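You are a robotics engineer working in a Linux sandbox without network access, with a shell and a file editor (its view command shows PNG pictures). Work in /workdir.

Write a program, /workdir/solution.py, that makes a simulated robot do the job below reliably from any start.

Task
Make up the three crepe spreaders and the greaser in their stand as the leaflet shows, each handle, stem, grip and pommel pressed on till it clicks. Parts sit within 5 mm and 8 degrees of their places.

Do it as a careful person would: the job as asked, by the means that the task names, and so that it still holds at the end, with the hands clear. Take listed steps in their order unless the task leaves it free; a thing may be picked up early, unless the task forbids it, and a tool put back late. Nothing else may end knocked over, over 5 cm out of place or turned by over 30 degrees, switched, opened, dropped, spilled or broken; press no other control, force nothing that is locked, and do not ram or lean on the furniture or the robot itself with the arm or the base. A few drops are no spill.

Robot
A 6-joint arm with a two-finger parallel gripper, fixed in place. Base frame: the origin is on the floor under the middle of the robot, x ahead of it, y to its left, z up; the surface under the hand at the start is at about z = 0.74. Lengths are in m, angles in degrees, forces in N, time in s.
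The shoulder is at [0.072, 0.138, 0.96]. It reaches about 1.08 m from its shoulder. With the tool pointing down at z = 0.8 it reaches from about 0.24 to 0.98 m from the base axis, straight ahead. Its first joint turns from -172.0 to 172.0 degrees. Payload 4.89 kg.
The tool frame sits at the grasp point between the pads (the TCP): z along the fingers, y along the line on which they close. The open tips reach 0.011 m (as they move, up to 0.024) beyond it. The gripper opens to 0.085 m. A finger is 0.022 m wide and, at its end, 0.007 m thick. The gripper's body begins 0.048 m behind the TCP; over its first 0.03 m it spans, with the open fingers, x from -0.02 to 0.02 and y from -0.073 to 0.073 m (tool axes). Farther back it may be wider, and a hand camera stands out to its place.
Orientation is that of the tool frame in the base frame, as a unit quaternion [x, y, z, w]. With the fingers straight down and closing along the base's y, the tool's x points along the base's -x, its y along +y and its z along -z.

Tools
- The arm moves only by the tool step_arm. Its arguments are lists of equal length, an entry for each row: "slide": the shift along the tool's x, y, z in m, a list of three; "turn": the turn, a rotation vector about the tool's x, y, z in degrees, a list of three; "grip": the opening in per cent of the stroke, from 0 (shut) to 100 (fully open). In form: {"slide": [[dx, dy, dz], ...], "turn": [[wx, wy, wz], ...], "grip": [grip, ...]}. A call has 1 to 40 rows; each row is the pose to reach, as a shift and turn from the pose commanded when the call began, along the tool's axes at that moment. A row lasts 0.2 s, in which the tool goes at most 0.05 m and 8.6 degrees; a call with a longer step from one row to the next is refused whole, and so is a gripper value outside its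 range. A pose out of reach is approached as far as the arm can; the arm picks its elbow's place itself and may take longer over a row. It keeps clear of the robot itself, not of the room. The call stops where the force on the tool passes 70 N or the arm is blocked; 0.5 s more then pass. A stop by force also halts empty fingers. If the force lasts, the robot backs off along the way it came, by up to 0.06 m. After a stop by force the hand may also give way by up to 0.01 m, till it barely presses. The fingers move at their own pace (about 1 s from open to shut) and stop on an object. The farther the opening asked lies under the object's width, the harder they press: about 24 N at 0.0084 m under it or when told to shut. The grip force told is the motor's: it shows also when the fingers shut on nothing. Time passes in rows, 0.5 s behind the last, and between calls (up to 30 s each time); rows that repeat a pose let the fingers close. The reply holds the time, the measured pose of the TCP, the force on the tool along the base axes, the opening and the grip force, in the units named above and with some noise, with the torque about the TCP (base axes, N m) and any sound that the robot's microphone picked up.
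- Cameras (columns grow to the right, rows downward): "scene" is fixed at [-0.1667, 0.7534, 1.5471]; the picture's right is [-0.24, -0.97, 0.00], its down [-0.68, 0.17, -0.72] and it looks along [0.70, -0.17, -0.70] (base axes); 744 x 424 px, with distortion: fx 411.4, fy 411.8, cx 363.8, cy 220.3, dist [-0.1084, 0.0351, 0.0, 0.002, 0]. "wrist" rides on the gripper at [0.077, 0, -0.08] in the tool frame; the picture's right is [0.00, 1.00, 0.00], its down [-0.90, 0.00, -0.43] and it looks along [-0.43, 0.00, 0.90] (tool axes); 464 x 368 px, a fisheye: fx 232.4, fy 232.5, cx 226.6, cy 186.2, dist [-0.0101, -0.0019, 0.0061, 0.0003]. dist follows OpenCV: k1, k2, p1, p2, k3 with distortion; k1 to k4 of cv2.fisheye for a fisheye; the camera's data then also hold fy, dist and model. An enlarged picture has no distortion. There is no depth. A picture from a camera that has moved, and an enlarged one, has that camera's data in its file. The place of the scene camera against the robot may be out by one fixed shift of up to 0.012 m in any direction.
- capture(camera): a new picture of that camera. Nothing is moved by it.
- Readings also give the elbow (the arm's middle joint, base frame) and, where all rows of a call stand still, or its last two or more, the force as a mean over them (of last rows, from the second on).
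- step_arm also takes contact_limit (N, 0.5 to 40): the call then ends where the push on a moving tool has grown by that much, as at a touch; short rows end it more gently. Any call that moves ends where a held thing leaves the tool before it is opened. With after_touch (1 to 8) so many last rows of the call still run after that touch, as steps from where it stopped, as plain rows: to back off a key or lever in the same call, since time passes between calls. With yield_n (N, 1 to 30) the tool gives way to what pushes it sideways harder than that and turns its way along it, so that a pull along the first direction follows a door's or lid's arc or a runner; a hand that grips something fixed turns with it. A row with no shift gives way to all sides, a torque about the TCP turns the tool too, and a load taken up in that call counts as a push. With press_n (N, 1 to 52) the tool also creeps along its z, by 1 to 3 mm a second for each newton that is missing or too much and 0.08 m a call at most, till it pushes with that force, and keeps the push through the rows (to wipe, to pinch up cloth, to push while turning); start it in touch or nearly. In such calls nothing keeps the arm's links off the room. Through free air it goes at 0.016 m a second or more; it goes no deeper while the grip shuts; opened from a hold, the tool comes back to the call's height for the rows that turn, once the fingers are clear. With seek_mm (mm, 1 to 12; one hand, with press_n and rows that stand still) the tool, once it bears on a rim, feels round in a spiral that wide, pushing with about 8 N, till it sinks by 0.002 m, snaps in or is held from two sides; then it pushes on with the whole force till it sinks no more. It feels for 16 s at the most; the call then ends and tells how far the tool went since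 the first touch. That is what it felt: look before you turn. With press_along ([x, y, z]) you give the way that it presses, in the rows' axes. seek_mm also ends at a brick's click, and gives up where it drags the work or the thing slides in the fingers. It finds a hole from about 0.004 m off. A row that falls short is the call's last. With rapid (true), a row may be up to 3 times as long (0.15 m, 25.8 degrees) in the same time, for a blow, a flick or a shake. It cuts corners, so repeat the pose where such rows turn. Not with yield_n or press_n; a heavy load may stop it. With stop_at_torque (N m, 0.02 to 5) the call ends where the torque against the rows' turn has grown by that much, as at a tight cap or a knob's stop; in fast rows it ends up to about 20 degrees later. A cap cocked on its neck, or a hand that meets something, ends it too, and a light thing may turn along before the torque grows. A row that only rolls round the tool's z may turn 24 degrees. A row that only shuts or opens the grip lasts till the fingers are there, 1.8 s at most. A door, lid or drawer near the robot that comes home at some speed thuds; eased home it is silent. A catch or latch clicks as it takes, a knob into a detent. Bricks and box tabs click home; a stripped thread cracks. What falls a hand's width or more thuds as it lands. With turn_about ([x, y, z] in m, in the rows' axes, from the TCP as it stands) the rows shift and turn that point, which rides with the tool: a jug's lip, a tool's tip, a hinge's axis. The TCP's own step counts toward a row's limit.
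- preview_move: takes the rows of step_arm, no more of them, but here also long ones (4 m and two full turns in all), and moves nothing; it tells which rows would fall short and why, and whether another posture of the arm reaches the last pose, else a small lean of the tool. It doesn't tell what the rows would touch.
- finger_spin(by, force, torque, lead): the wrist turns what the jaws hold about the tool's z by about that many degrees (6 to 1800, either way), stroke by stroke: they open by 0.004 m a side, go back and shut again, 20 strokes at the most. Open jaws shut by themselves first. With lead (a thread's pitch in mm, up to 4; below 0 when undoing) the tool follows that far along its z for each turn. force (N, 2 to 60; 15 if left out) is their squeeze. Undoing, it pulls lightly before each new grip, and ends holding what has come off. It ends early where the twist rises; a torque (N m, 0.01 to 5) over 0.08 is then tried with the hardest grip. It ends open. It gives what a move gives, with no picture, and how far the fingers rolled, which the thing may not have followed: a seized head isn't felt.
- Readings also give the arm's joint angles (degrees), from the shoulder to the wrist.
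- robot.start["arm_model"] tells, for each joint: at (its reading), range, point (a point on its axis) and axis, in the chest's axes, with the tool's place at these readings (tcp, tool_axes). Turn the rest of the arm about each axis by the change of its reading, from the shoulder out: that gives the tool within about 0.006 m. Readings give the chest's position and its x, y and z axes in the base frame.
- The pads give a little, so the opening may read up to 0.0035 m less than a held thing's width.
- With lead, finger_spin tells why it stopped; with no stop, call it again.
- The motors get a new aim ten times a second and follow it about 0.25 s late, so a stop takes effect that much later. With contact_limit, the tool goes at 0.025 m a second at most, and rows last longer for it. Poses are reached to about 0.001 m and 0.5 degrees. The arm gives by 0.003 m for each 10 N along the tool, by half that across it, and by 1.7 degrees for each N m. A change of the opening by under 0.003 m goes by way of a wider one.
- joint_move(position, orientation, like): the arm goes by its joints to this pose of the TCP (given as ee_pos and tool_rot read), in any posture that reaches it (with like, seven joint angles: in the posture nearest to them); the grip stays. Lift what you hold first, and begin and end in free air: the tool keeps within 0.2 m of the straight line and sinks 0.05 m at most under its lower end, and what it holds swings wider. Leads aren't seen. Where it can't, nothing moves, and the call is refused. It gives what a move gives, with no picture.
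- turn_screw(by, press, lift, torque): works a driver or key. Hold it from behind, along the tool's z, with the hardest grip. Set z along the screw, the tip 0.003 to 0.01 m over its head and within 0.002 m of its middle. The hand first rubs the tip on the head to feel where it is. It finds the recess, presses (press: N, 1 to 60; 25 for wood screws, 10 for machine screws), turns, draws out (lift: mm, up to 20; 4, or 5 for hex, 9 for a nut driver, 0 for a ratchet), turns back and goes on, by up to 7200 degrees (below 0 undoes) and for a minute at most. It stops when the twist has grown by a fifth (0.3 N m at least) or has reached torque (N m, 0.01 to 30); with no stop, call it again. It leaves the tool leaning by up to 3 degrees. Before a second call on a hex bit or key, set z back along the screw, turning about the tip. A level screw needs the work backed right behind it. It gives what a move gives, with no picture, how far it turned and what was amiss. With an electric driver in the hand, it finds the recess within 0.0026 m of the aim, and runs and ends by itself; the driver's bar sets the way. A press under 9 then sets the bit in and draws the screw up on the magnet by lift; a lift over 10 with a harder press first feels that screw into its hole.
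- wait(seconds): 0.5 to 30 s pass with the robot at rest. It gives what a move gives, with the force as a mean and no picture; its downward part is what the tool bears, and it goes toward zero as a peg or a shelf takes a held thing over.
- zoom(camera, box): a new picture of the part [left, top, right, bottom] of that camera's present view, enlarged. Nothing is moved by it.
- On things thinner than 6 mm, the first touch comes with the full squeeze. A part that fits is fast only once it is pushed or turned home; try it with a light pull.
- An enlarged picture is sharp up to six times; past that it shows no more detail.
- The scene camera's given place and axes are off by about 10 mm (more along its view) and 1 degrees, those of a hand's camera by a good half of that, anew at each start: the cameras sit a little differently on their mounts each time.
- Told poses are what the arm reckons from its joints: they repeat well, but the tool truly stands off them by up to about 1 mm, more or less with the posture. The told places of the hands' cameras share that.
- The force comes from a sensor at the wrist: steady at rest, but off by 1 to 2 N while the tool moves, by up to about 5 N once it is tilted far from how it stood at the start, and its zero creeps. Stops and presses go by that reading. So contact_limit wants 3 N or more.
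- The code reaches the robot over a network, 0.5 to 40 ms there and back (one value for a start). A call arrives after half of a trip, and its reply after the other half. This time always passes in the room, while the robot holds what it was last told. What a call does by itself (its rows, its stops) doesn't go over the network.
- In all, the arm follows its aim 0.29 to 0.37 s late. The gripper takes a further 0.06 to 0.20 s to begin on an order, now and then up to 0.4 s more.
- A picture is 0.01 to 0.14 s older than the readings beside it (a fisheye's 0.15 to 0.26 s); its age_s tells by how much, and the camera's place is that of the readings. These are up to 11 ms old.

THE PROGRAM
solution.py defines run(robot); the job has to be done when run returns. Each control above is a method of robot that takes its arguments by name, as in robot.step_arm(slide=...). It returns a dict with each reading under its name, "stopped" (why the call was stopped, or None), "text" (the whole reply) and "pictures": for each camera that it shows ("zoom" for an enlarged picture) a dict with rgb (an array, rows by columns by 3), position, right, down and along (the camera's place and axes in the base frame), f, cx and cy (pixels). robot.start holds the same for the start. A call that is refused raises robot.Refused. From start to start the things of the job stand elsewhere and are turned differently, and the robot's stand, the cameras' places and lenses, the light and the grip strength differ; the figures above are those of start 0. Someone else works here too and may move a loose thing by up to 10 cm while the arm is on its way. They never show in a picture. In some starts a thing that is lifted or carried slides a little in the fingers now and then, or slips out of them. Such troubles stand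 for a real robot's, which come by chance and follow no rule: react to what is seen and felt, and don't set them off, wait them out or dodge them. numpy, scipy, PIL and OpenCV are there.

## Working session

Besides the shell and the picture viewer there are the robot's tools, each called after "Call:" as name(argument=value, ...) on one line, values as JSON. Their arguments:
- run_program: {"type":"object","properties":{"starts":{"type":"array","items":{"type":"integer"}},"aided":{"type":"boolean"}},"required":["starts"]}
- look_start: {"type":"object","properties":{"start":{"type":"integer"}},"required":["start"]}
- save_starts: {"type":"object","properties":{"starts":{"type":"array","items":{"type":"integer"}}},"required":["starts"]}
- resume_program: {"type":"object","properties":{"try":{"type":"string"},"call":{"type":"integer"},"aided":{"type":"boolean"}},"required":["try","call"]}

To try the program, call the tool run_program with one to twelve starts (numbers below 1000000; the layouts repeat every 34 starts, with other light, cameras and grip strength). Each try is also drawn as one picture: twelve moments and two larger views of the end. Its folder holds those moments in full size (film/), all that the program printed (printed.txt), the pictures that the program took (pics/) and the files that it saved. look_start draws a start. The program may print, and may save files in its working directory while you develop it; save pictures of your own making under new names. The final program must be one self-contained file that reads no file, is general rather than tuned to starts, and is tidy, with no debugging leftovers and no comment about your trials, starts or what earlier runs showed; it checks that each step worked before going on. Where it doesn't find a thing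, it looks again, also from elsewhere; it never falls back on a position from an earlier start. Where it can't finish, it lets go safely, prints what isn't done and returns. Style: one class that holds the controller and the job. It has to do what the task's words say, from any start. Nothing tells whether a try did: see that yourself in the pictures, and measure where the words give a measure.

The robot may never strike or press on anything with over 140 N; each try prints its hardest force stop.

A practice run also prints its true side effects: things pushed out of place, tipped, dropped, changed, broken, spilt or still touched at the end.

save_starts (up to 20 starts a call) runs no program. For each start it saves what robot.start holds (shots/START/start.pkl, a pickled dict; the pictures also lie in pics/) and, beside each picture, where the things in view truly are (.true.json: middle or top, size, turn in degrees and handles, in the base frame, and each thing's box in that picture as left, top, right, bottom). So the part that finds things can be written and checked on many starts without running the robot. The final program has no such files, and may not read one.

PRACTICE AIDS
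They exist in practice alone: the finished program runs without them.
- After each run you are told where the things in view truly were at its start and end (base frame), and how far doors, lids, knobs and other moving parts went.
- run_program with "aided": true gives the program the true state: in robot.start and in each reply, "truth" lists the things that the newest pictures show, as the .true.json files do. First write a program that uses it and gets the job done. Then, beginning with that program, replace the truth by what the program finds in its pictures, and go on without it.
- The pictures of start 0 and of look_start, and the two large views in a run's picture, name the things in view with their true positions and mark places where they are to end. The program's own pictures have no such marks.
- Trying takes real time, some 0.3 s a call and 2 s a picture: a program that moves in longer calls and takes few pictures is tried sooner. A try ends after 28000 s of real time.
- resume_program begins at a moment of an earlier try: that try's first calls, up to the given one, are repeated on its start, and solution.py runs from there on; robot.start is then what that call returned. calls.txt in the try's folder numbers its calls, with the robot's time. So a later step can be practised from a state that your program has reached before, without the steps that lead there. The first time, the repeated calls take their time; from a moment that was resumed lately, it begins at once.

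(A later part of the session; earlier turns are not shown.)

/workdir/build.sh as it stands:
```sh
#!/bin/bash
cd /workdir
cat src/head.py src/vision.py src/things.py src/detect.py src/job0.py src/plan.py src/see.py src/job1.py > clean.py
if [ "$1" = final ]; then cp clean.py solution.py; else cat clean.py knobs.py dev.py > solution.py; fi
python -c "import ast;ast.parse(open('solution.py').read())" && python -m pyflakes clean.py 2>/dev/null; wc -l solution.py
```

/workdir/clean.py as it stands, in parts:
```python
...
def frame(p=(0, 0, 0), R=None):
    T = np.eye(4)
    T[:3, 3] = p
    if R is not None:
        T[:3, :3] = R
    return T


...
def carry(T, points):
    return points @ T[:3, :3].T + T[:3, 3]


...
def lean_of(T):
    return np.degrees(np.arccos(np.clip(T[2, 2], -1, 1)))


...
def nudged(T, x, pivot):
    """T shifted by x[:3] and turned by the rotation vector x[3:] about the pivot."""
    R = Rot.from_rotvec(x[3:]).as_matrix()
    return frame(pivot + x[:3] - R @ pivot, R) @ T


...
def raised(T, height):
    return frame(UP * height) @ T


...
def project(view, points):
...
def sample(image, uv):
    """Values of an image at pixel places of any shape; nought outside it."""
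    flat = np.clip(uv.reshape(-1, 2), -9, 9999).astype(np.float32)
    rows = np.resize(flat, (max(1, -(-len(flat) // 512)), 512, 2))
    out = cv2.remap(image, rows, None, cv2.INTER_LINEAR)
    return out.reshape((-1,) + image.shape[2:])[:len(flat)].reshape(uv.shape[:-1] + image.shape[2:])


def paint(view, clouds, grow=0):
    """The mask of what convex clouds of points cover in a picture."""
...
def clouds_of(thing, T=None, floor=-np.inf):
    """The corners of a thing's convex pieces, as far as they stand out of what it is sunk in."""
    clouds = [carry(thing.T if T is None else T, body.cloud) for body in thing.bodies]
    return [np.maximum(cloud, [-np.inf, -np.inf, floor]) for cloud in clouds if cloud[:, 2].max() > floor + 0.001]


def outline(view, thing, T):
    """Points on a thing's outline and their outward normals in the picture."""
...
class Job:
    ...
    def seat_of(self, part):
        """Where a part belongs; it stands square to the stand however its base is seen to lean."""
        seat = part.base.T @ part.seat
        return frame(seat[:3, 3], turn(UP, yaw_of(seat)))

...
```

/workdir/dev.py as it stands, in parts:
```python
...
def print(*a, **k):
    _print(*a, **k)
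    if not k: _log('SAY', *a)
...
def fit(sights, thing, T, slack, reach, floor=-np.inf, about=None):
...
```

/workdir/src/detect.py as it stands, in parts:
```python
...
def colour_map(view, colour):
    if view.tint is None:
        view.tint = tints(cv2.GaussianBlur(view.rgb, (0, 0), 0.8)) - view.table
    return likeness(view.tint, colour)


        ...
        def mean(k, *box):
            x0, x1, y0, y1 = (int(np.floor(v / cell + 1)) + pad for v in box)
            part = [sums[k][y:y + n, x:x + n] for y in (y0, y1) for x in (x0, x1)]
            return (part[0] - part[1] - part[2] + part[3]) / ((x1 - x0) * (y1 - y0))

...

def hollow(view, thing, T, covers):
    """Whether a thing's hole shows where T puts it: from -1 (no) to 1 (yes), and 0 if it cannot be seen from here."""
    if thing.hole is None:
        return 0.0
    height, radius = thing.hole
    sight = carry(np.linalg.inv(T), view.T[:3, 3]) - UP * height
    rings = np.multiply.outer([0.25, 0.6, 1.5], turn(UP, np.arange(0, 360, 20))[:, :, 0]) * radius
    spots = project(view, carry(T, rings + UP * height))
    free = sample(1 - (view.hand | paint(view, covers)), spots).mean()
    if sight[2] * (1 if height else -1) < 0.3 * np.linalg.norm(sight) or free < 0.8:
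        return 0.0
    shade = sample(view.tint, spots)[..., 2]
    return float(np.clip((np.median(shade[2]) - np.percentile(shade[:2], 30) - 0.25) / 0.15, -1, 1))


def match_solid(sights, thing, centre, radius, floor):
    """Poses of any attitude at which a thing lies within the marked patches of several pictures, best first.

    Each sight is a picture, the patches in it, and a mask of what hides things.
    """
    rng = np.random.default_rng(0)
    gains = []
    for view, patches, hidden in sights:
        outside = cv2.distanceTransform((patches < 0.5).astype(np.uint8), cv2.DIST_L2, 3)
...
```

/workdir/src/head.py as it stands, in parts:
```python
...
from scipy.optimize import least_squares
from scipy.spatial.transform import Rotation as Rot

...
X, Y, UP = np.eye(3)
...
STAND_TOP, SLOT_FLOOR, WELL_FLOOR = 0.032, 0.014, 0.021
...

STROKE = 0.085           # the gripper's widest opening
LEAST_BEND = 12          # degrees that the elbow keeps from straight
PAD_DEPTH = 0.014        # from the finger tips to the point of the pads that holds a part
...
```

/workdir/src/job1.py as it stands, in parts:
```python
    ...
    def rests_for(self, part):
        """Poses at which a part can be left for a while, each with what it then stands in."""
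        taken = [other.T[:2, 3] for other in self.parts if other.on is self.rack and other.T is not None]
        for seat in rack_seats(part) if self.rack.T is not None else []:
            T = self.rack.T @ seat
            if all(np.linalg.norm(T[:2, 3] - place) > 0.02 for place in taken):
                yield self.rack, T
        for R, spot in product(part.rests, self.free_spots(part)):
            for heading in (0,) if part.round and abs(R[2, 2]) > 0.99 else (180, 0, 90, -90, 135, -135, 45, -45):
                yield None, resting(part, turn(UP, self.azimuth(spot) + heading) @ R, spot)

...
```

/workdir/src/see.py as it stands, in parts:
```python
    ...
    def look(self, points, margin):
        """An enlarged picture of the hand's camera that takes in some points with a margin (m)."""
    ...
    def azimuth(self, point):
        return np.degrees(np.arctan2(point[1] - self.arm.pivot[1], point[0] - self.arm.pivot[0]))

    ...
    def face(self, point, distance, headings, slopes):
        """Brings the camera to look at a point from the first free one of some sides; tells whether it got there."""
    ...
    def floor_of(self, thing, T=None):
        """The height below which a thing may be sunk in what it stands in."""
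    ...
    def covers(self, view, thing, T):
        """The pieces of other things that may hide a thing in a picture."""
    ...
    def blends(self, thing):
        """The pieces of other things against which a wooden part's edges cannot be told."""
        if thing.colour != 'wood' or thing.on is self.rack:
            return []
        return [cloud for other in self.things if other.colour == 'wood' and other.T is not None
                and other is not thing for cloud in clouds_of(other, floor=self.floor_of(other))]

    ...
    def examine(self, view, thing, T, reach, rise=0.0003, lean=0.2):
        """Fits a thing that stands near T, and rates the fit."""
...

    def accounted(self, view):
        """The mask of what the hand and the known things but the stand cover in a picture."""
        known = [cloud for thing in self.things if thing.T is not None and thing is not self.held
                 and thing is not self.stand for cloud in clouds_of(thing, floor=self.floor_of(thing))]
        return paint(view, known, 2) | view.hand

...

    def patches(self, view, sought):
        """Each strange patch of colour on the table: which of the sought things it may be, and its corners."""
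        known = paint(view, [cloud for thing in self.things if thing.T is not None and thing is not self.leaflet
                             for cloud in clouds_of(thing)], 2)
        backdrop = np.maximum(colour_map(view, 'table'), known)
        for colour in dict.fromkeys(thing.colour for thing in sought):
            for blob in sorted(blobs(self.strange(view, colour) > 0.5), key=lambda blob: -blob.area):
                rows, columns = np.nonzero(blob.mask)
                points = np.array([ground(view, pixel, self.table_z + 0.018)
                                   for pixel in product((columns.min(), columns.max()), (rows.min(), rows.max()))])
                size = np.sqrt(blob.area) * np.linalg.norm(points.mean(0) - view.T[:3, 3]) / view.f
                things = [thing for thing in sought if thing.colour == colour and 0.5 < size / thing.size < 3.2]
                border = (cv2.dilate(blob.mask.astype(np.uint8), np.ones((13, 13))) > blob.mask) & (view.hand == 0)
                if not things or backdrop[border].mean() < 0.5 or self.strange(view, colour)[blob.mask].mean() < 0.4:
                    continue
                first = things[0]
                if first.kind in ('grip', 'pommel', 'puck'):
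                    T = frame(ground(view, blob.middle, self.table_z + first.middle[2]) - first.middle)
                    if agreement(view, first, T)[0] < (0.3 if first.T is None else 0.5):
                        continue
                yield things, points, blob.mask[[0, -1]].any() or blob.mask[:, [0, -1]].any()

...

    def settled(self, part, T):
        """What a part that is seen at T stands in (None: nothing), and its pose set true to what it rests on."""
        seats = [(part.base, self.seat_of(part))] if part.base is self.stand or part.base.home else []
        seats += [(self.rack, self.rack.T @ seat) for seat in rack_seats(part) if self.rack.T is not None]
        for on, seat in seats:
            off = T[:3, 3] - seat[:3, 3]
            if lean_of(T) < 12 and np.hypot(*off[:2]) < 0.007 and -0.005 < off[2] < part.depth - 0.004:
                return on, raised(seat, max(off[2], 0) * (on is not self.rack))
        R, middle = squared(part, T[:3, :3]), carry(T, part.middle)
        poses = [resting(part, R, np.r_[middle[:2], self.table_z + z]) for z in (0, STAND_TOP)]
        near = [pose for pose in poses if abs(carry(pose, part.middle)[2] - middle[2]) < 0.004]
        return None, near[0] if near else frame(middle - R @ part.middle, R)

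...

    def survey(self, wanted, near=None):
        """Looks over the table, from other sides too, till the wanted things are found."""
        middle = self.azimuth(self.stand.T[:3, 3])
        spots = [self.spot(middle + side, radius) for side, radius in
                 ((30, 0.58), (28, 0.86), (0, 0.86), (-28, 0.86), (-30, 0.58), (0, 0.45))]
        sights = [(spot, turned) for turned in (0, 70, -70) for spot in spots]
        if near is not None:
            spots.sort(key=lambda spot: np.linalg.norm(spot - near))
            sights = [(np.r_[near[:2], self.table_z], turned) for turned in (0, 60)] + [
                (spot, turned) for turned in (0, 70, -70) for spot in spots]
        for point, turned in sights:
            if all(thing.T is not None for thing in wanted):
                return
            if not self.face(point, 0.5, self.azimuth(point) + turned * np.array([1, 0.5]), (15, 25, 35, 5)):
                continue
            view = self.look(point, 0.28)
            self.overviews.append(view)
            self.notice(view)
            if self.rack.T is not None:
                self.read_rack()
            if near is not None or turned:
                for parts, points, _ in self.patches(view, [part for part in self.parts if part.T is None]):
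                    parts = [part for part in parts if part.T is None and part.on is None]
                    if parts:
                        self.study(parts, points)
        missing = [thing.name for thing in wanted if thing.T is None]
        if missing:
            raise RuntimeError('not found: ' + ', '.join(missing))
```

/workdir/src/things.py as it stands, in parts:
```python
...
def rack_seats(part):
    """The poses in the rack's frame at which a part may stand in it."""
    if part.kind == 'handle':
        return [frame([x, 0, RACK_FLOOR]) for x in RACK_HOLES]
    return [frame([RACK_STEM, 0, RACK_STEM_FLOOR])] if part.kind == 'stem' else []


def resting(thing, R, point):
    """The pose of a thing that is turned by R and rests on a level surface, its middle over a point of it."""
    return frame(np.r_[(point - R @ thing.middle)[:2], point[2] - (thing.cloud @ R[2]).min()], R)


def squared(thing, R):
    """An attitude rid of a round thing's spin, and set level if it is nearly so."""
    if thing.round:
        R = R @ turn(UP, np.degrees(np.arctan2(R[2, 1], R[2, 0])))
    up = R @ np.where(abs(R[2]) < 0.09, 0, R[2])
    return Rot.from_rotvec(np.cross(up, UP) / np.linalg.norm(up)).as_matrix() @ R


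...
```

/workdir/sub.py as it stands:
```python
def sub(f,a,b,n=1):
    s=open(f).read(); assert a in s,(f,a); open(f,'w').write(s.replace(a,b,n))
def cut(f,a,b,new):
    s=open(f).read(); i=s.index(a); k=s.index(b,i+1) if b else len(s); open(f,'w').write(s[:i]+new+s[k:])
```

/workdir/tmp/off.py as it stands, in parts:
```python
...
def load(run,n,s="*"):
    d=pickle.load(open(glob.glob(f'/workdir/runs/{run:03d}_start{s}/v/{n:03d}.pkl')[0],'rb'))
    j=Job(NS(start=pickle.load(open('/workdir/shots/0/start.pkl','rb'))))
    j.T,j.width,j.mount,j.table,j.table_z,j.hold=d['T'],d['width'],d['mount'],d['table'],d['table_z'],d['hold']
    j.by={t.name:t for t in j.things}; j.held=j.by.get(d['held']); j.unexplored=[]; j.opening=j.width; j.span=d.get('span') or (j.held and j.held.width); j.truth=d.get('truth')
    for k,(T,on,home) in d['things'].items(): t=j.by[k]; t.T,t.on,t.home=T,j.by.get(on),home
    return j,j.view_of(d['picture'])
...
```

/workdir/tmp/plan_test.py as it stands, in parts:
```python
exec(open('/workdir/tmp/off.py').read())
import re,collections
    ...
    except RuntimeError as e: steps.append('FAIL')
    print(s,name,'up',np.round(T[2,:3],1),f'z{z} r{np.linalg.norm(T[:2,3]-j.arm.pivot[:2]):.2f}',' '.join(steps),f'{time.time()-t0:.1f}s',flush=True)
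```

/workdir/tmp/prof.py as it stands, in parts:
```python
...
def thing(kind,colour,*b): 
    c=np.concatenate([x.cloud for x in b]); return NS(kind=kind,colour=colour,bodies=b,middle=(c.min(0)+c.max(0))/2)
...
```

View /workdir/tmp/m.jpg

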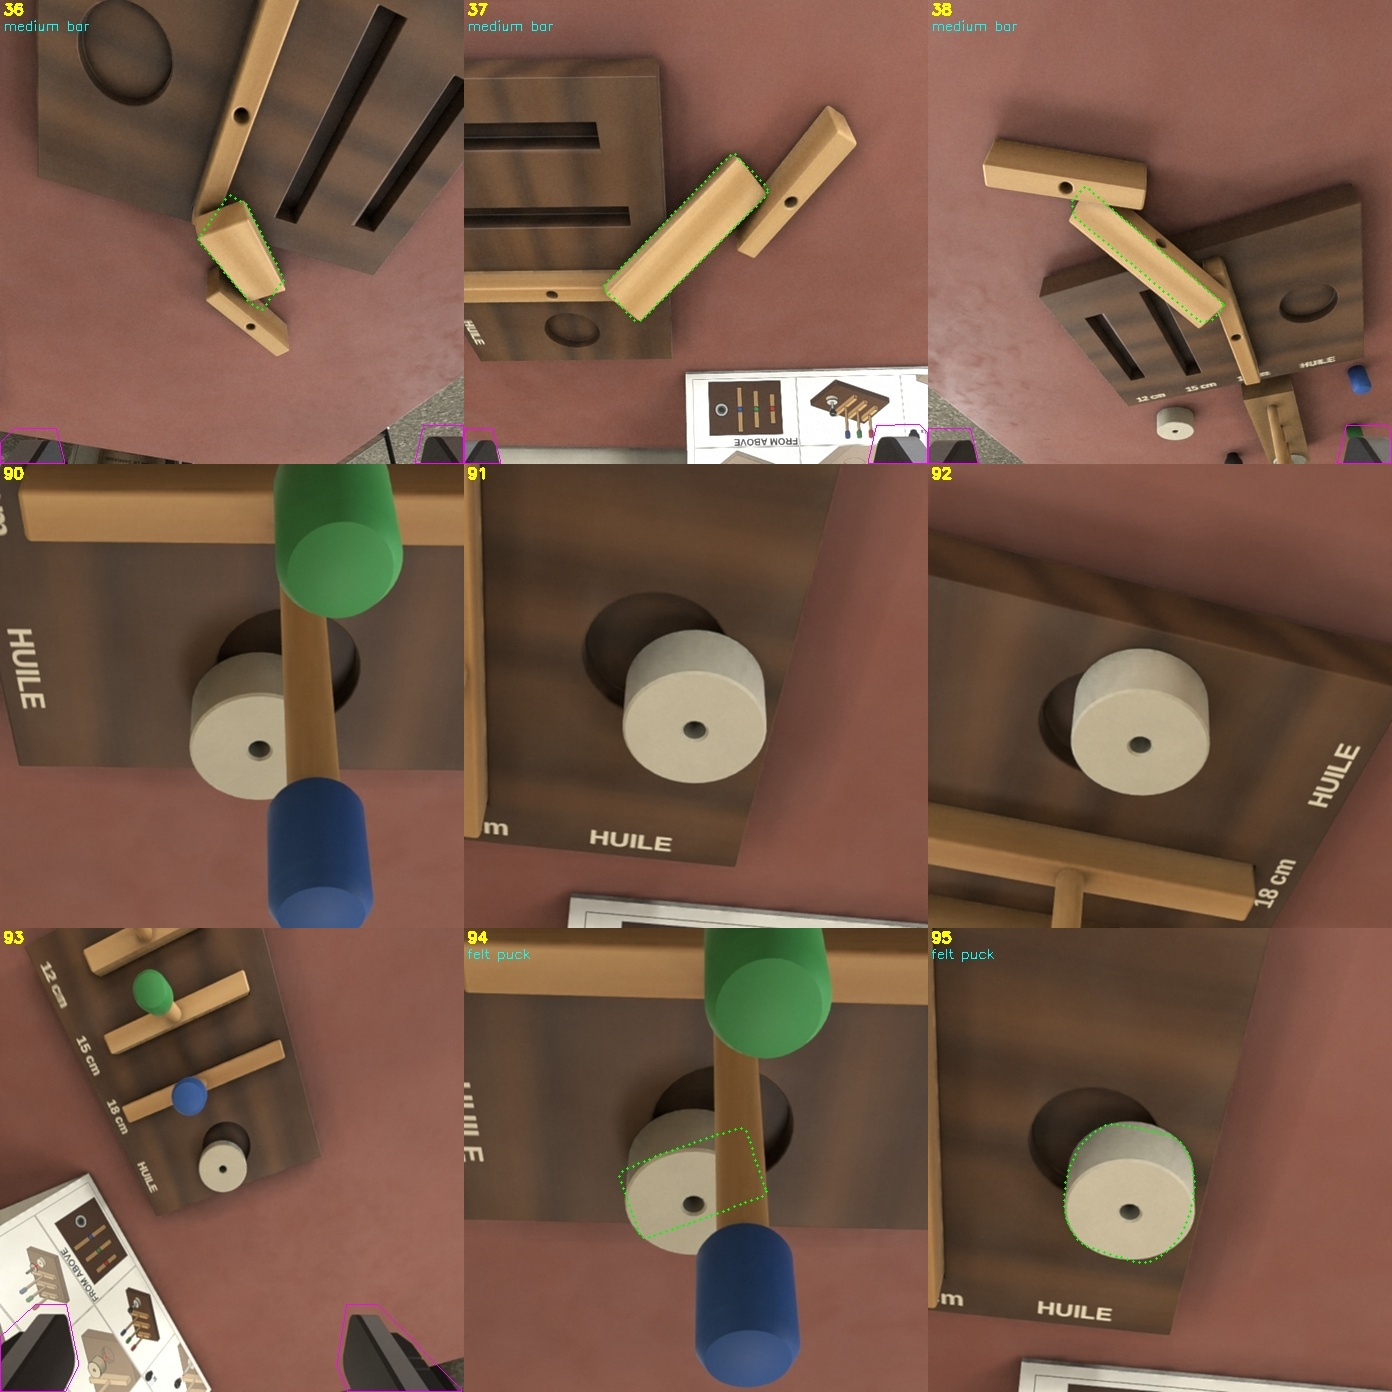

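```bash
cd /workdir && cp -r src src_v14 && python - <<'E'
exec(open('sub.py').read())
sub('src/head.py','from scipy.spatial.transform','from scipy.spatial import ConvexHull\nfrom scipy.spatial.transform')
cut('src/detect.py','def match_solid',None,'''def skin_of(thing, count, rng):
    """Points spread evenly over a thing's surface, as seen from its middle, and the normals there."""
    corners = np.concatenate([body.cloud[ConvexHull(body.cloud).simplices] for body in thing.bodies])
    normals = np.cross(corners[:, 1] - corners[:, 0], corners[:, 2] - corners[:, 0])
    areas = np.linalg.norm(normals, axis=1)
    k = np.searchsorted(np.cumsum(areas), (np.arange(count) + 0.5) / count * areas.sum())
    points = (corners[k] * rng.dirichlet([1, 1, 1], count)[..., None]).sum(1)
    return points - thing.middle, normals[k] / areas[k, None]


def match_solid(sights, thing, centre, radius, floor):
    """Poses of any attitude at which a thing best fills the marked patches of several pictures, best first.

    Each sight is a picture, the patches in it, and a mask of what may hide things.
    """
    rng = np.random.default_rng(0)
    gains = []
    for view, patches, hidden in sights:
        outside = cv2.distanceTransform((patches < 0.5).astype(np.uint8), cv2.DIST_L2, 3)
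        far = np.log1p(outside * np.linalg.norm(centre - view.T[:3, 3]) / view.f / 0.003)
        gains.append(np.maximum(2 * patches - 1 - 0.4 * far, hidden - 1.0).astype(np.float32) + 0.5)
    points, normals = skin_of(thing, 250, rng)
    count = 240
    R = Rot.from_quat(rng.normal(size=(count, 4))).as_matrix()
    p = centre + rng.uniform(-1, 1, (count, 3)) * [radius, radius, 0.03] + UP * 0.03
    for spread in np.geomspace(1, 0.03, 36):
        noise = rng.normal(size=(8, len(p), 6)) * spread * rng.uniform(0, 1, (8, len(p), 1))
        noise[0] = 0
        turned = Rot.from_rotvec(noise[..., 3:].reshape(-1, 3)).as_matrix().reshape(8, -1, 3, 3) @ R
        shifted = p + noise[..., :3] * 0.04
        clouds = points @ turned.swapaxes(2, 3) + shifted[..., None, :]
        value = np.minimum(clouds[..., 2].min(-1) - floor + 0.001, 0) * 100
        for (view, _, _), gain in zip(sights, gains):
            way = centre - view.T[:3, 3]
            facing = abs(way / np.linalg.norm(way) @ turned @ normals.T)
            value += ((sample(gain, project(view, clouds)) - 0.5) * facing).mean(-1)
        keep = np.argsort(-value.max(0))[:max(40, int(count * spread ** 0.6))]
        R, p = (values[value.argmax(0)[keep], keep] for values in (turned, shifted))
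    poses = []
    for attitude, place in zip(R, p):
        if all(abs(attitude[:, 2] @ T[:3, 2]) < 0.9 for T in poses):
            poses.append(frame(place - attitude @ thing.middle, attitude))
    return poses[:3]

''')
sub('src/detect.py','\n\n\n\n\ndef hollow','\n\n\ndef hollow')
cut('src/see.py','    def accounted(self','    def patches','''    def accounted(self, view, colour=None):
        """The mask of the hand and of the known things but the stand; or of those that can pass for a colour."""
        alike = GREYS if colour in GREYS else (colour,)
        known = [thing for thing in self.things if thing.T is not None and thing is not self.held
                 and thing is not self.stand and (colour is None or thing.colour in alike or thing is self.leaflet)]
        clouds = [cloud for thing in known for cloud in clouds_of(thing, floor=self.floor_of(thing))]
        return paint(view, clouds, 2) | view.hand

    def strange(self, view, colour):
        """Marks the colour wherever no known thing accounts for it."""
        return colour_map(view, colour) * (1 - self.accounted(view, colour))

''')
sub('src/head.py',"\nSTROKE =","GREYS = ('black', 'pale', 'steel')\n\nSTROKE =")
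cut('src/see.py','    def settled(self','    def survey','''    def seats_for(self, part):
        """The free seats that a part can stand in, its own first: each with the thing that it belongs to."""
        seats = [(part.base, self.seat_of(part))] if part.base is self.stand or part.base.home else []
        taken = [other.T[:2, 3] for other in self.parts if other.on is self.rack and other.T is not None]
        for T in [self.rack.T @ seat for seat in rack_seats(part) if self.rack.T is not None]:
            if all(np.linalg.norm(T[:2, 3] - place) > 0.02 for place in taken):
                seats.append((self.rack, T))
        return seats

    def settled(self, part, T):
        """What a part that is seen at T stands in (None: nothing), and its pose set true to what it rests on."""
        for on, seat in self.seats_for(part):
            off = T[:3, 3] - seat[:3, 3]
            if lean_of(T) < 12 and np.hypot(*off[:2]) < 0.007 and -0.005 < off[2] < part.depth - 0.004:
                return on, raised(seat, max(off[2], 0) * (on is not self.rack))
        R, middle = squared(part, T[:3, :3]), carry(T, part.middle)
        poses = [resting(part, R, np.r_[middle[:2], self.table_z + z]) for z in (0, STAND_TOP)]
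        near = [pose for pose in poses if abs(carry(pose, part.middle)[2] - middle[2]) < 0.004]
        return None, near[0] if near else frame(middle - R @ part.middle, R)

    def study(self, parts, points):
        """Looks at a patch from several sides to find out which part it is and how it lies."""
        centre = points.mean(0)
        margin = max(np.ptp(part.cloud) for part in parts) / 2 + 0.03
        views = []
        for turned, slope in ((130, 36), (65, 40), (0, 14), (0, 46), (-65, 40), (-130, 36)):
            if self.face(centre, 0.42, self.azimuth(centre) + turned + np.array([0, -20, 20]), (slope, slope - 12)):
                views.append(self.look(np.r_[points, [centre + UP * margin]], margin))
        if len(views) > 2:
            self.recognise(parts, views, centre, np.ptp(points[:, :2], axis=0).max() / 2)

    def recognise(self, parts, views, centre, radius):
        """Notes which of some parts the pictures show near centre, if any, and how it lies."""
        results = []
        for part in parts:
            sights = [(view, self.strange(view, part.colour), self.accounted(view)) for view in views]
            flip = nudged(np.eye(4), np.r_[0, 0, 0, np.pi * X], part.middle)
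            poses = [T @ way for T in match_solid(sights, part, centre, radius, self.table_z) for way in (np.eye(4), flip)]
            poses += [raised(T, rise) for _, T in self.seats_for(part) for rise in (0, 0.005)
                      if np.linalg.norm((T[:3, 3] - centre)[:2]) < radius + 0.04]
            for T in poses:
                part.on = self.settled(part, T)[0]
                T = fit([(view, self.covers(view, part, T) + self.blends(part)) for view in views], part, T,
                        [0.005] * 3 + [15] * 3, 0.004, self.floor_of(part, T)).T
                part.on, T = self.settled(part, T)
                looks = [self.examine(view, part, T, 0.0015) for view in views]
                share, fill, hole = np.average([(look.share, look.fill, look.hole) for look in looks], 0,
                                               [look.count + 1e-6 for look in looks])
                if share > 0.5 and fill > 0.4 and sum(look.count for look in looks) > 60:
                    results.append((share + fill + hole / 2 + 4 * np.ptp(part.cloud), part, part.on, T))
                part.on = None
        if results:
            _, part, part.on, part.T = max(results, key=lambda result: result[0])

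''')
cut('src/job1.py','        taken = [other.T[:2, 3]','        for R, spot in product(part.rests',"        yield from ((on, T) for on, T in self.seats_for(part) if on is self.rack)\n")
E
./build.sh; cat > tmp/st.py <<'E'
exec(open('/workdir/tmp/off.py').read())
import os,re
_ex=Job.examine
verbose='-v' in sys.argv
pats=[a for a in sys.argv[1:] if a!='-v']
tiles=[]
for f in sorted(glob.glob('/workdir/runs/*/v/study*.pk')):
    if pats and not any(re.search(p,f) for p in pats): continue
    s=pickle.load(open(f,'rb'))
    if len(s['views'])<2: continue
    run,start=map(int,re.search(r'(\d+)_start(\d+)',f).groups())
    views=[]
    for n in s['views']:
        j,v=load(run,n,start); views.append(v)
    parts=[j.by[n] for n in s['parts']]; pts=s['points']; c=pts.mean(0)
    tr=[j.truth.get(p.name) for p in parts]
    near=min([np.linalg.norm((t['centre']-c)[:2]) for t in tr if t] or [9])
    log=[]
    def ex(self,view,thing,T,*a,**k):
        r=_ex(self,view,thing,T,*a,**k); log.append((T,thing.on,r)); return r
    Job.examine=ex
    t0=time.time(); j.recognise(parts,views,c,np.ptp(pts[:,:2],axis=0).max()/2)
    for p,t in zip(parts,tr):
        print(run,start,s['views'][0],len(views),p.name,f'near {near:.2f}','none' if p.T is None else f'err {t and (carry(p.T,p.middle)-t["centre"])*1e3} up {p.T[2,:3]} lean {lean_of(p.T):.0f} on {p.on and p.on.name}','true tilt',t and t['tilt'],f'{time.time()-t0:.1f}s')
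    if verbose:
        for k in range(0,len(log),len(views)):
            L=log[k:k+len(views)]; T=L[0][0]; w=[r.count+1e-6 for _,_,r in L]
            print('     ',carry(T,parts[0].middle)*1e3,T[2,:3],L[0][1] and L[0][1].name,np.average([(r.share,r.fill,r.hole) for _,_,r in L],0,w),[f'{r.share:.2f}/{r.count}/{r.fill:.2f}' for _,_,r in L])
    row=[]
    for v in views[:6]:
        im=np.ascontiguousarray(v.rgb.astype(np.uint8)[...,::-1])
        if verbose:
            m=(j.strange(v,parts[0].colour)>0.5).astype(np.uint8); cv2.drawContours(im,cv2.findContours(m,cv2.RETR_LIST,cv2.CHAIN_APPROX_NONE)[0],-1,(255,255,0),1)
        for p in parts:
            if p.T is not None:
                for u in project(v,outline(v,p,p.T)[0])[::2]: cv2.circle(im,tuple(int(round(x)) for x in u),0,(0,255,0),3)
        cv2.putText(im,f'{run}/{start}/{s["views"][0]}',(3,24),0,0.8,(0,255,255),2)
        row.append(cv2.resize(im,(300,300),interpolation=cv2.INTER_AREA))
    if near<0.12 or any(p.T is not None for p in parts): tiles.append(np.hstack(row+[row[0]*0]*(6-len(row))))
for k in range(0,len(tiles),5): cv2.imwrite(f'/workdir/tmp/st{k//5}.jpg',np.vstack(tiles[k:k+5]))
E
python tmp/st.py
```

```text
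1769 solution.py
14 19 35 3 long bar near 0.01 err [ 0.42 -0.27  0.1 ] up [0. 0. 1.] lean 0 on stand true tilt 0 2.3s
14 19 50 3 short bar near 0.00 err [ 0.67 -0.59 -0.72] up [0. 0. 1.] lean 0 on None true tilt 0 2.1s
14 19 93 3 felt puck near 0.00 err [-0.21 -1.07 -0.72] up [0. 0. 1.] lean 0 on None true tilt 0 1.0s
14 19 107 3 greaser stem near 0.21 none true tilt 110 1.6s
14 19 110 3 greaser stem near 0.24 none true tilt 110 1.4s
14 19 113 3 greaser stem near 0.01 err [ 0.93 -0.01 -0.49] up [ 0.94 -0.   -0.35] lean 111 on None true tilt 110 1.8s
14 36 92 3 greaser stem near 0.28 none true tilt 0 1.5s
14 36 95 3 greaser stem near 0.28 none true tilt 0 1.6s
14 36 100 3 greaser stem near 0.49 none true tilt 0 1.4s
14 36 103 3 greaser stem near 0.26 none true tilt 0 1.1s
14 36 106 3 greaser stem near 0.44 none true tilt 0 1.7s
14 36 111 3 greaser stem near 0.28 none true tilt 0 1.7s
14 36 114 3 greaser stem near 0.30 none true tilt 0 1.4s
14 36 119 3 greaser stem near 0.32 none true tilt 0 1.3s
14 36 122 3 greaser stem near 0.45 none true tilt 0 1.0s
14 36 125 3 greaser stem near 0.25 none true tilt 0 1.1s
14 36 128 3 greaser stem near 0.30 none true tilt 0 1.3s
14 36 131 3 greaser stem near 0.34 none true tilt 0 1.4s
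14 37 39 3 medium bar near 0.01 err [-0.26 -0.67 -0.67] up [ 0. -0.  1.] lean 0 on None true tilt 0 1.7s
14 37 92 3 felt puck near 0.00 err [-0.9  -0.22 -0.67] up [0. 0. 1.] lean 0 on None true tilt 0 1.2s
14 38 80 3 felt puck near 0.00 err [-0.76  0.8  -0.6 ] up [ 0. -0.  1.] lean 0 on None true tilt 0 1.3s
14 38 94 3 greaser stem near 0.34 none true tilt 0 1.6s
14 38 97 3 greaser stem near 0.32 none true tilt 0 1.6s
14 38 101 3 greaser stem near 0.36 none true tilt 0 1.5s
14 38 104 3 greaser stem near 0.34 none true tilt 0 1.8s
14 38 107 3 greaser stem near 0.31 none true tilt 0 1.8s
14 38 110 3 greaser stem near 0.31 none true tilt 0 1.6s
14 38 114 3 greaser stem near 0.34 none true tilt 0 1.9s
14 38 117 3 greaser stem near 0.53 none true tilt 0 1.4s
14 38 120 3 greaser stem near 0.59 none true tilt 0 1.4s
14 38 123 3 greaser stem near 0.39 none true tilt 0 1.5s
14 38 126 3 greaser stem near 0.48 none true tilt 0 1.5s
14 38 129 3 greaser stem near 0.58 none true tilt 0 1.4s
14 38 132 3 greaser stem near 0.30 none true tilt 0 1.7s
14 39 37 3 medium bar near 0.00 err [-0.04 -0.13 -1.14] up [-0.  1.  0.] lean 90 on None true tilt 90 1.8s
14 40 52 3 short bar near 0.01 err [-0.59  0.88  1.74] up [0. 0. 1.] lean 0 on stand true tilt 0 1.9s
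14 40 90 3 felt puck near 0.01 err [-0.33  0.56  0.22] up [0. 0. 1.] lean 0 on None true tilt 0 1.6s
14 40 94 3 felt puck near 0.01 err [-0.08  0.52  0.22] up [0. 0. 1.] lean 0 on None true tilt 0 1.4s
14 40 100 3 felt puck near 0.01 err [0.01 0.41 0.22] up [ 0. -0.  1.] lean 0 on None true tilt 0 1.6s
14 40 104 3 felt puck near 0.01 err [-0.03  0.49  0.22] up [ 0. -0.  1.] lean 0 on None true tilt 0 1.7s
14 40 110 3 felt puck near 0.01 err [-0.18  0.44  0.22] up [0. 0. 1.] lean 0 on None true tilt 0 1.7s
14 40 114 3 felt puck near 0.01 err [-0.    0.47  0.22] up [0. 0. 1.] lean 0 on None true tilt 0 1.6s
14 40 118 3 felt puck near 0.01 err [-0.02  0.36  0.22] up [ 0. -0.  1.] lean 0 on None true tilt 0 1.7s
14 40 124 3 felt puck near 0.01 err [-0.13  0.62  0.22] up [0. 0. 1.] lean 0 on None true tilt 0 1.7s
14 40 128 3 felt puck near 0.01 err [0.04 0.4  0.22] up [0. 0. 1.] lean 0 on None true tilt 0 1.6s
14 40 132 3 felt puck near 0.01 err [0.01 0.28 0.22] up [ 0. -0.  1.] lean 0 on None true tilt 0 1.6s
14 41 37 3 long bar near 0.01 err [0.24 0.12 0.51] up [0. 0. 1.] lean 0 on stand true tilt 0 1.7s
14 41 56 3 short bar near 0.01 err [ 0.57  0.39 -0.8 ] up [0. 0. 1.] lean 0 on None true tilt 0 1.5s
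14 41 98 3 red grip near 0.00 err [ 0.62 -0.14 -1.05] up [0. 0. 1.] lean 0 on None true tilt 0 1.6s
14 41 110 3 felt puck near 0.00 err [ 0.42 -0.22 -0.8 ] up [0. 0. 1.] lean 0 on None true tilt 0 1.6s
14 41 129 3 black pommel near 0.00 err [ 1.59 -0.68 -2.91] up [ 0.52 -0.    0.85] lean 32 on None true tilt 68 1.9s
14 41 136 3 black pommel near 0.00 none true tilt 68 2.0s
14 41 142 3 black pommel near 0.00 err [ 1.58  0.09 -3.07] up [ 0.5  -0.    0.86] lean 30 on None true tilt 68 1.9s
14 42 36 3 medium bar near 0.01 err [ 0.96  0.97 -2.13] up [ 0.42 -0.91  0.  ] lean 90 on None true tilt 86 1.7s
```

```bash
cd /workdir && python tmp/st.py -v start41/v/study1[234] start42 start19/v/study113
```

```text
14 19 113 3 greaser stem near 0.01 err [ 0.93 -0.01 -0.49] up [ 0.94 -0.   -0.35] lean 111 on None true tilt 110 1.6s
      [486.95 530.19 782.01] [ 0.98 -0.   -0.18] None [0.17 0.26 0.  ] ['0.23/83/0.31', '0.00/31/0.00', '0.16/91/0.29']
      [485.91 532.78 782.88] [0.99 0.   0.11] None [0.12 0.11 0.  ] ['0.11/113/0.19', '0.00/33/0.00', '0.18/114/0.07']
      [537.93 606.99 757.51] [ 0.94 -0.   -0.35] None [0.56 0.64 0.  ] ['0.32/98/0.46', '0.71/137/0.72', '0.61/119/0.70']
      [537.77 607.41 757.26] [0.95 0.   0.3 ] None [0.25 0.49 0.  ] ['0.00/99/0.42', '0.41/134/0.52', '0.29/122/0.50']
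      [516.91 503.23 783.76] [0. 0. 1.] None [0.03 0.26 0.  ] ['0.00/80/0.28', '0.00/43/0.00', '0.07/87/0.39']
      [517.38 501.84 783.49] [ 0.  0. -1.] None [0.14 0.2  0.  ] ['0.10/78/0.43', '0.00/68/0.00', '0.29/80/0.14']
14 41 129 3 black pommel near 0.00 err [ 1.59 -0.68 -2.91] up [ 0.52 -0.    0.85] lean 32 on None true tilt 68 1.8s
      [537.4   46.51 756.57] [ 0.09  0.   -1.  ] None [0.45 0.8  0.  ] ['0.52/94/0.79', '0.33/82/0.85', '0.49/93/0.77']
      [536.23  47.96 750.84] [ 0.35 -0.    0.94] None [0.46 0.79 0.  ] ['0.36/97/0.71', '0.47/97/0.86', '0.55/91/0.82']
      [538.42  47.95 754.78] [ 0.61  0.   -0.79] None [0.41 0.78 0.  ] ['0.26/99/0.71', '0.28/104/0.79', '0.70/94/0.83']
      [536.59  47.32 752.09] [ 0.52 -0.    0.85] None [0.51 0.78 0.  ] ['0.34/98/0.69', '0.53/102/0.83', '0.66/95/0.81']
      [536.22  48.78 758.32] [ 0.57 -0.    0.82] None [0.35 0.77 0.  ] ['0.39/88/0.77', '0.39/97/0.83', '0.26/99/0.70']
      [536.86  46.77 758.79] [ 0.36  0.   -0.93] None [0.4  0.76 0.  ] ['0.30/77/0.76', '0.27/83/0.81', '0.59/98/0.73']
14 41 136 3 black pommel near 0.00 none true tilt 68 1.8s
      [546.29  14.45 757.41] [ 0.18 -0.   -0.98] None [0.46 0.8  0.  ] ['0.52/91/0.79', '0.41/97/0.88', '0.46/96/0.74']
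      [546.21  15.19 752.05] [0.47 0.   0.89] None [0.5  0.78 0.  ] ['0.41/98/0.71', '0.49/106/0.85', '0.60/91/0.79']
      [545.94  15.74 758.35] [ 0.55 -0.    0.83] None [0.31 0.77 0.  ] ['0.34/88/0.79', '0.39/98/0.84', '0.21/100/0.69']
      [546.02  13.24 758.44] [ 0.31  0.   -0.95] None [0.44 0.78 0.  ] ['0.46/79/0.77', '0.38/95/0.86', '0.47/97/0.71']
      [545.99  16.49 759.39] [ 0.52  0.   -0.86] None [0.49 0.77 0.  ] ['0.35/101/0.70', '0.41/98/0.84', '0.79/77/0.79']
      [545.96  13.82 751.06] [ 0.22 -0.    0.98] None [0.37 0.79 0.  ] ['0.33/98/0.72', '0.38/89/0.86', '0.42/81/0.80']
14 41 142 3 black pommel near 0.00 err [ 1.58  0.09 -3.07] up [ 0.5  -0.    0.86] lean 30 on None true tilt 68 1.9s
      [546.89  14.14 757.22] [ 0.16 -0.   -0.99] None [0.45 0.79 0.  ] ['0.46/92/0.78', '0.37/94/0.85', '0.53/95/0.73']
      [546.42  15.31 751.84] [0.43 0.   0.9 ] None [0.48 0.77 0.  ] ['0.41/98/0.70', '0.47/105/0.83', '0.56/96/0.78']
      [546.3   16.39 759.44] [ 0.54  0.   -0.84] None [0.54 0.78 0.  ] ['0.35/100/0.71', '0.51/104/0.84', '0.81/78/0.78']
      [546.58  15.09 751.93] [ 0.5  -0.    0.86] None [0.56 0.77 0.  ] ['0.43/98/0.69', '0.56/106/0.83', '0.69/96/0.78']
      [546.89  16.73 753.71] [ 0.66 -0.    0.75] None [0.42 0.8  0.  ] ['0.37/87/0.79', '0.45/103/0.84', '0.42/99/0.75']
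      [547.27  15.01 759.34] [ 0.49  0.   -0.87] None [0.46 0.69 0.  ] ['0.33/88/0.67', '0.40/95/0.71', '0.63/99/0.70']
14 42 36 3 medium bar near 0.01 err [ 0.96  0.97 -2.13] up [ 0.42 -0.91  0.  ] lean 90 on None true tilt 86 1.6s
      [468.96 455.97 778.87] [ 0.42  0.91 -0.  ] None [ 0.98  0.91 -0.47] ['0.89/35/0.89', '1.00/116/0.96', '1.00/96/0.86']
      [468.96 455.97 778.87] [ 0.42 -0.91  0.  ] None [0.98 0.91 0.39] ['0.89/35/0.89', '1.00/116/0.96', '1.00/96/0.86']
      [469.21 456.82 778.97] [-0.44 -0.87 -0.2 ] None [0.76 0.93 0.  ] ['0.64/33/0.93', '1.00/117/0.96', '0.51/95/0.89']
      [469.21 456.82 778.97] [-0.44  0.87  0.2 ] None [0.76 0.93 0.39] ['0.64/33/0.93', '1.00/117/0.96', '0.51/95/0.89']
      [545.73 362.78 773.41] [0. 0. 1.] stand [ 0.   -0.05 -0.33] ['0.00/96/0.03', '0.00/58/-0.13', '0.00/46/-0.10']
      [545.73 362.78 778.41] [0. 0. 1.] stand [ 0.   -0.05 -0.07] ['0.00/98/0.02', '0.00/59/-0.12', '0.00/48/-0.10']
```

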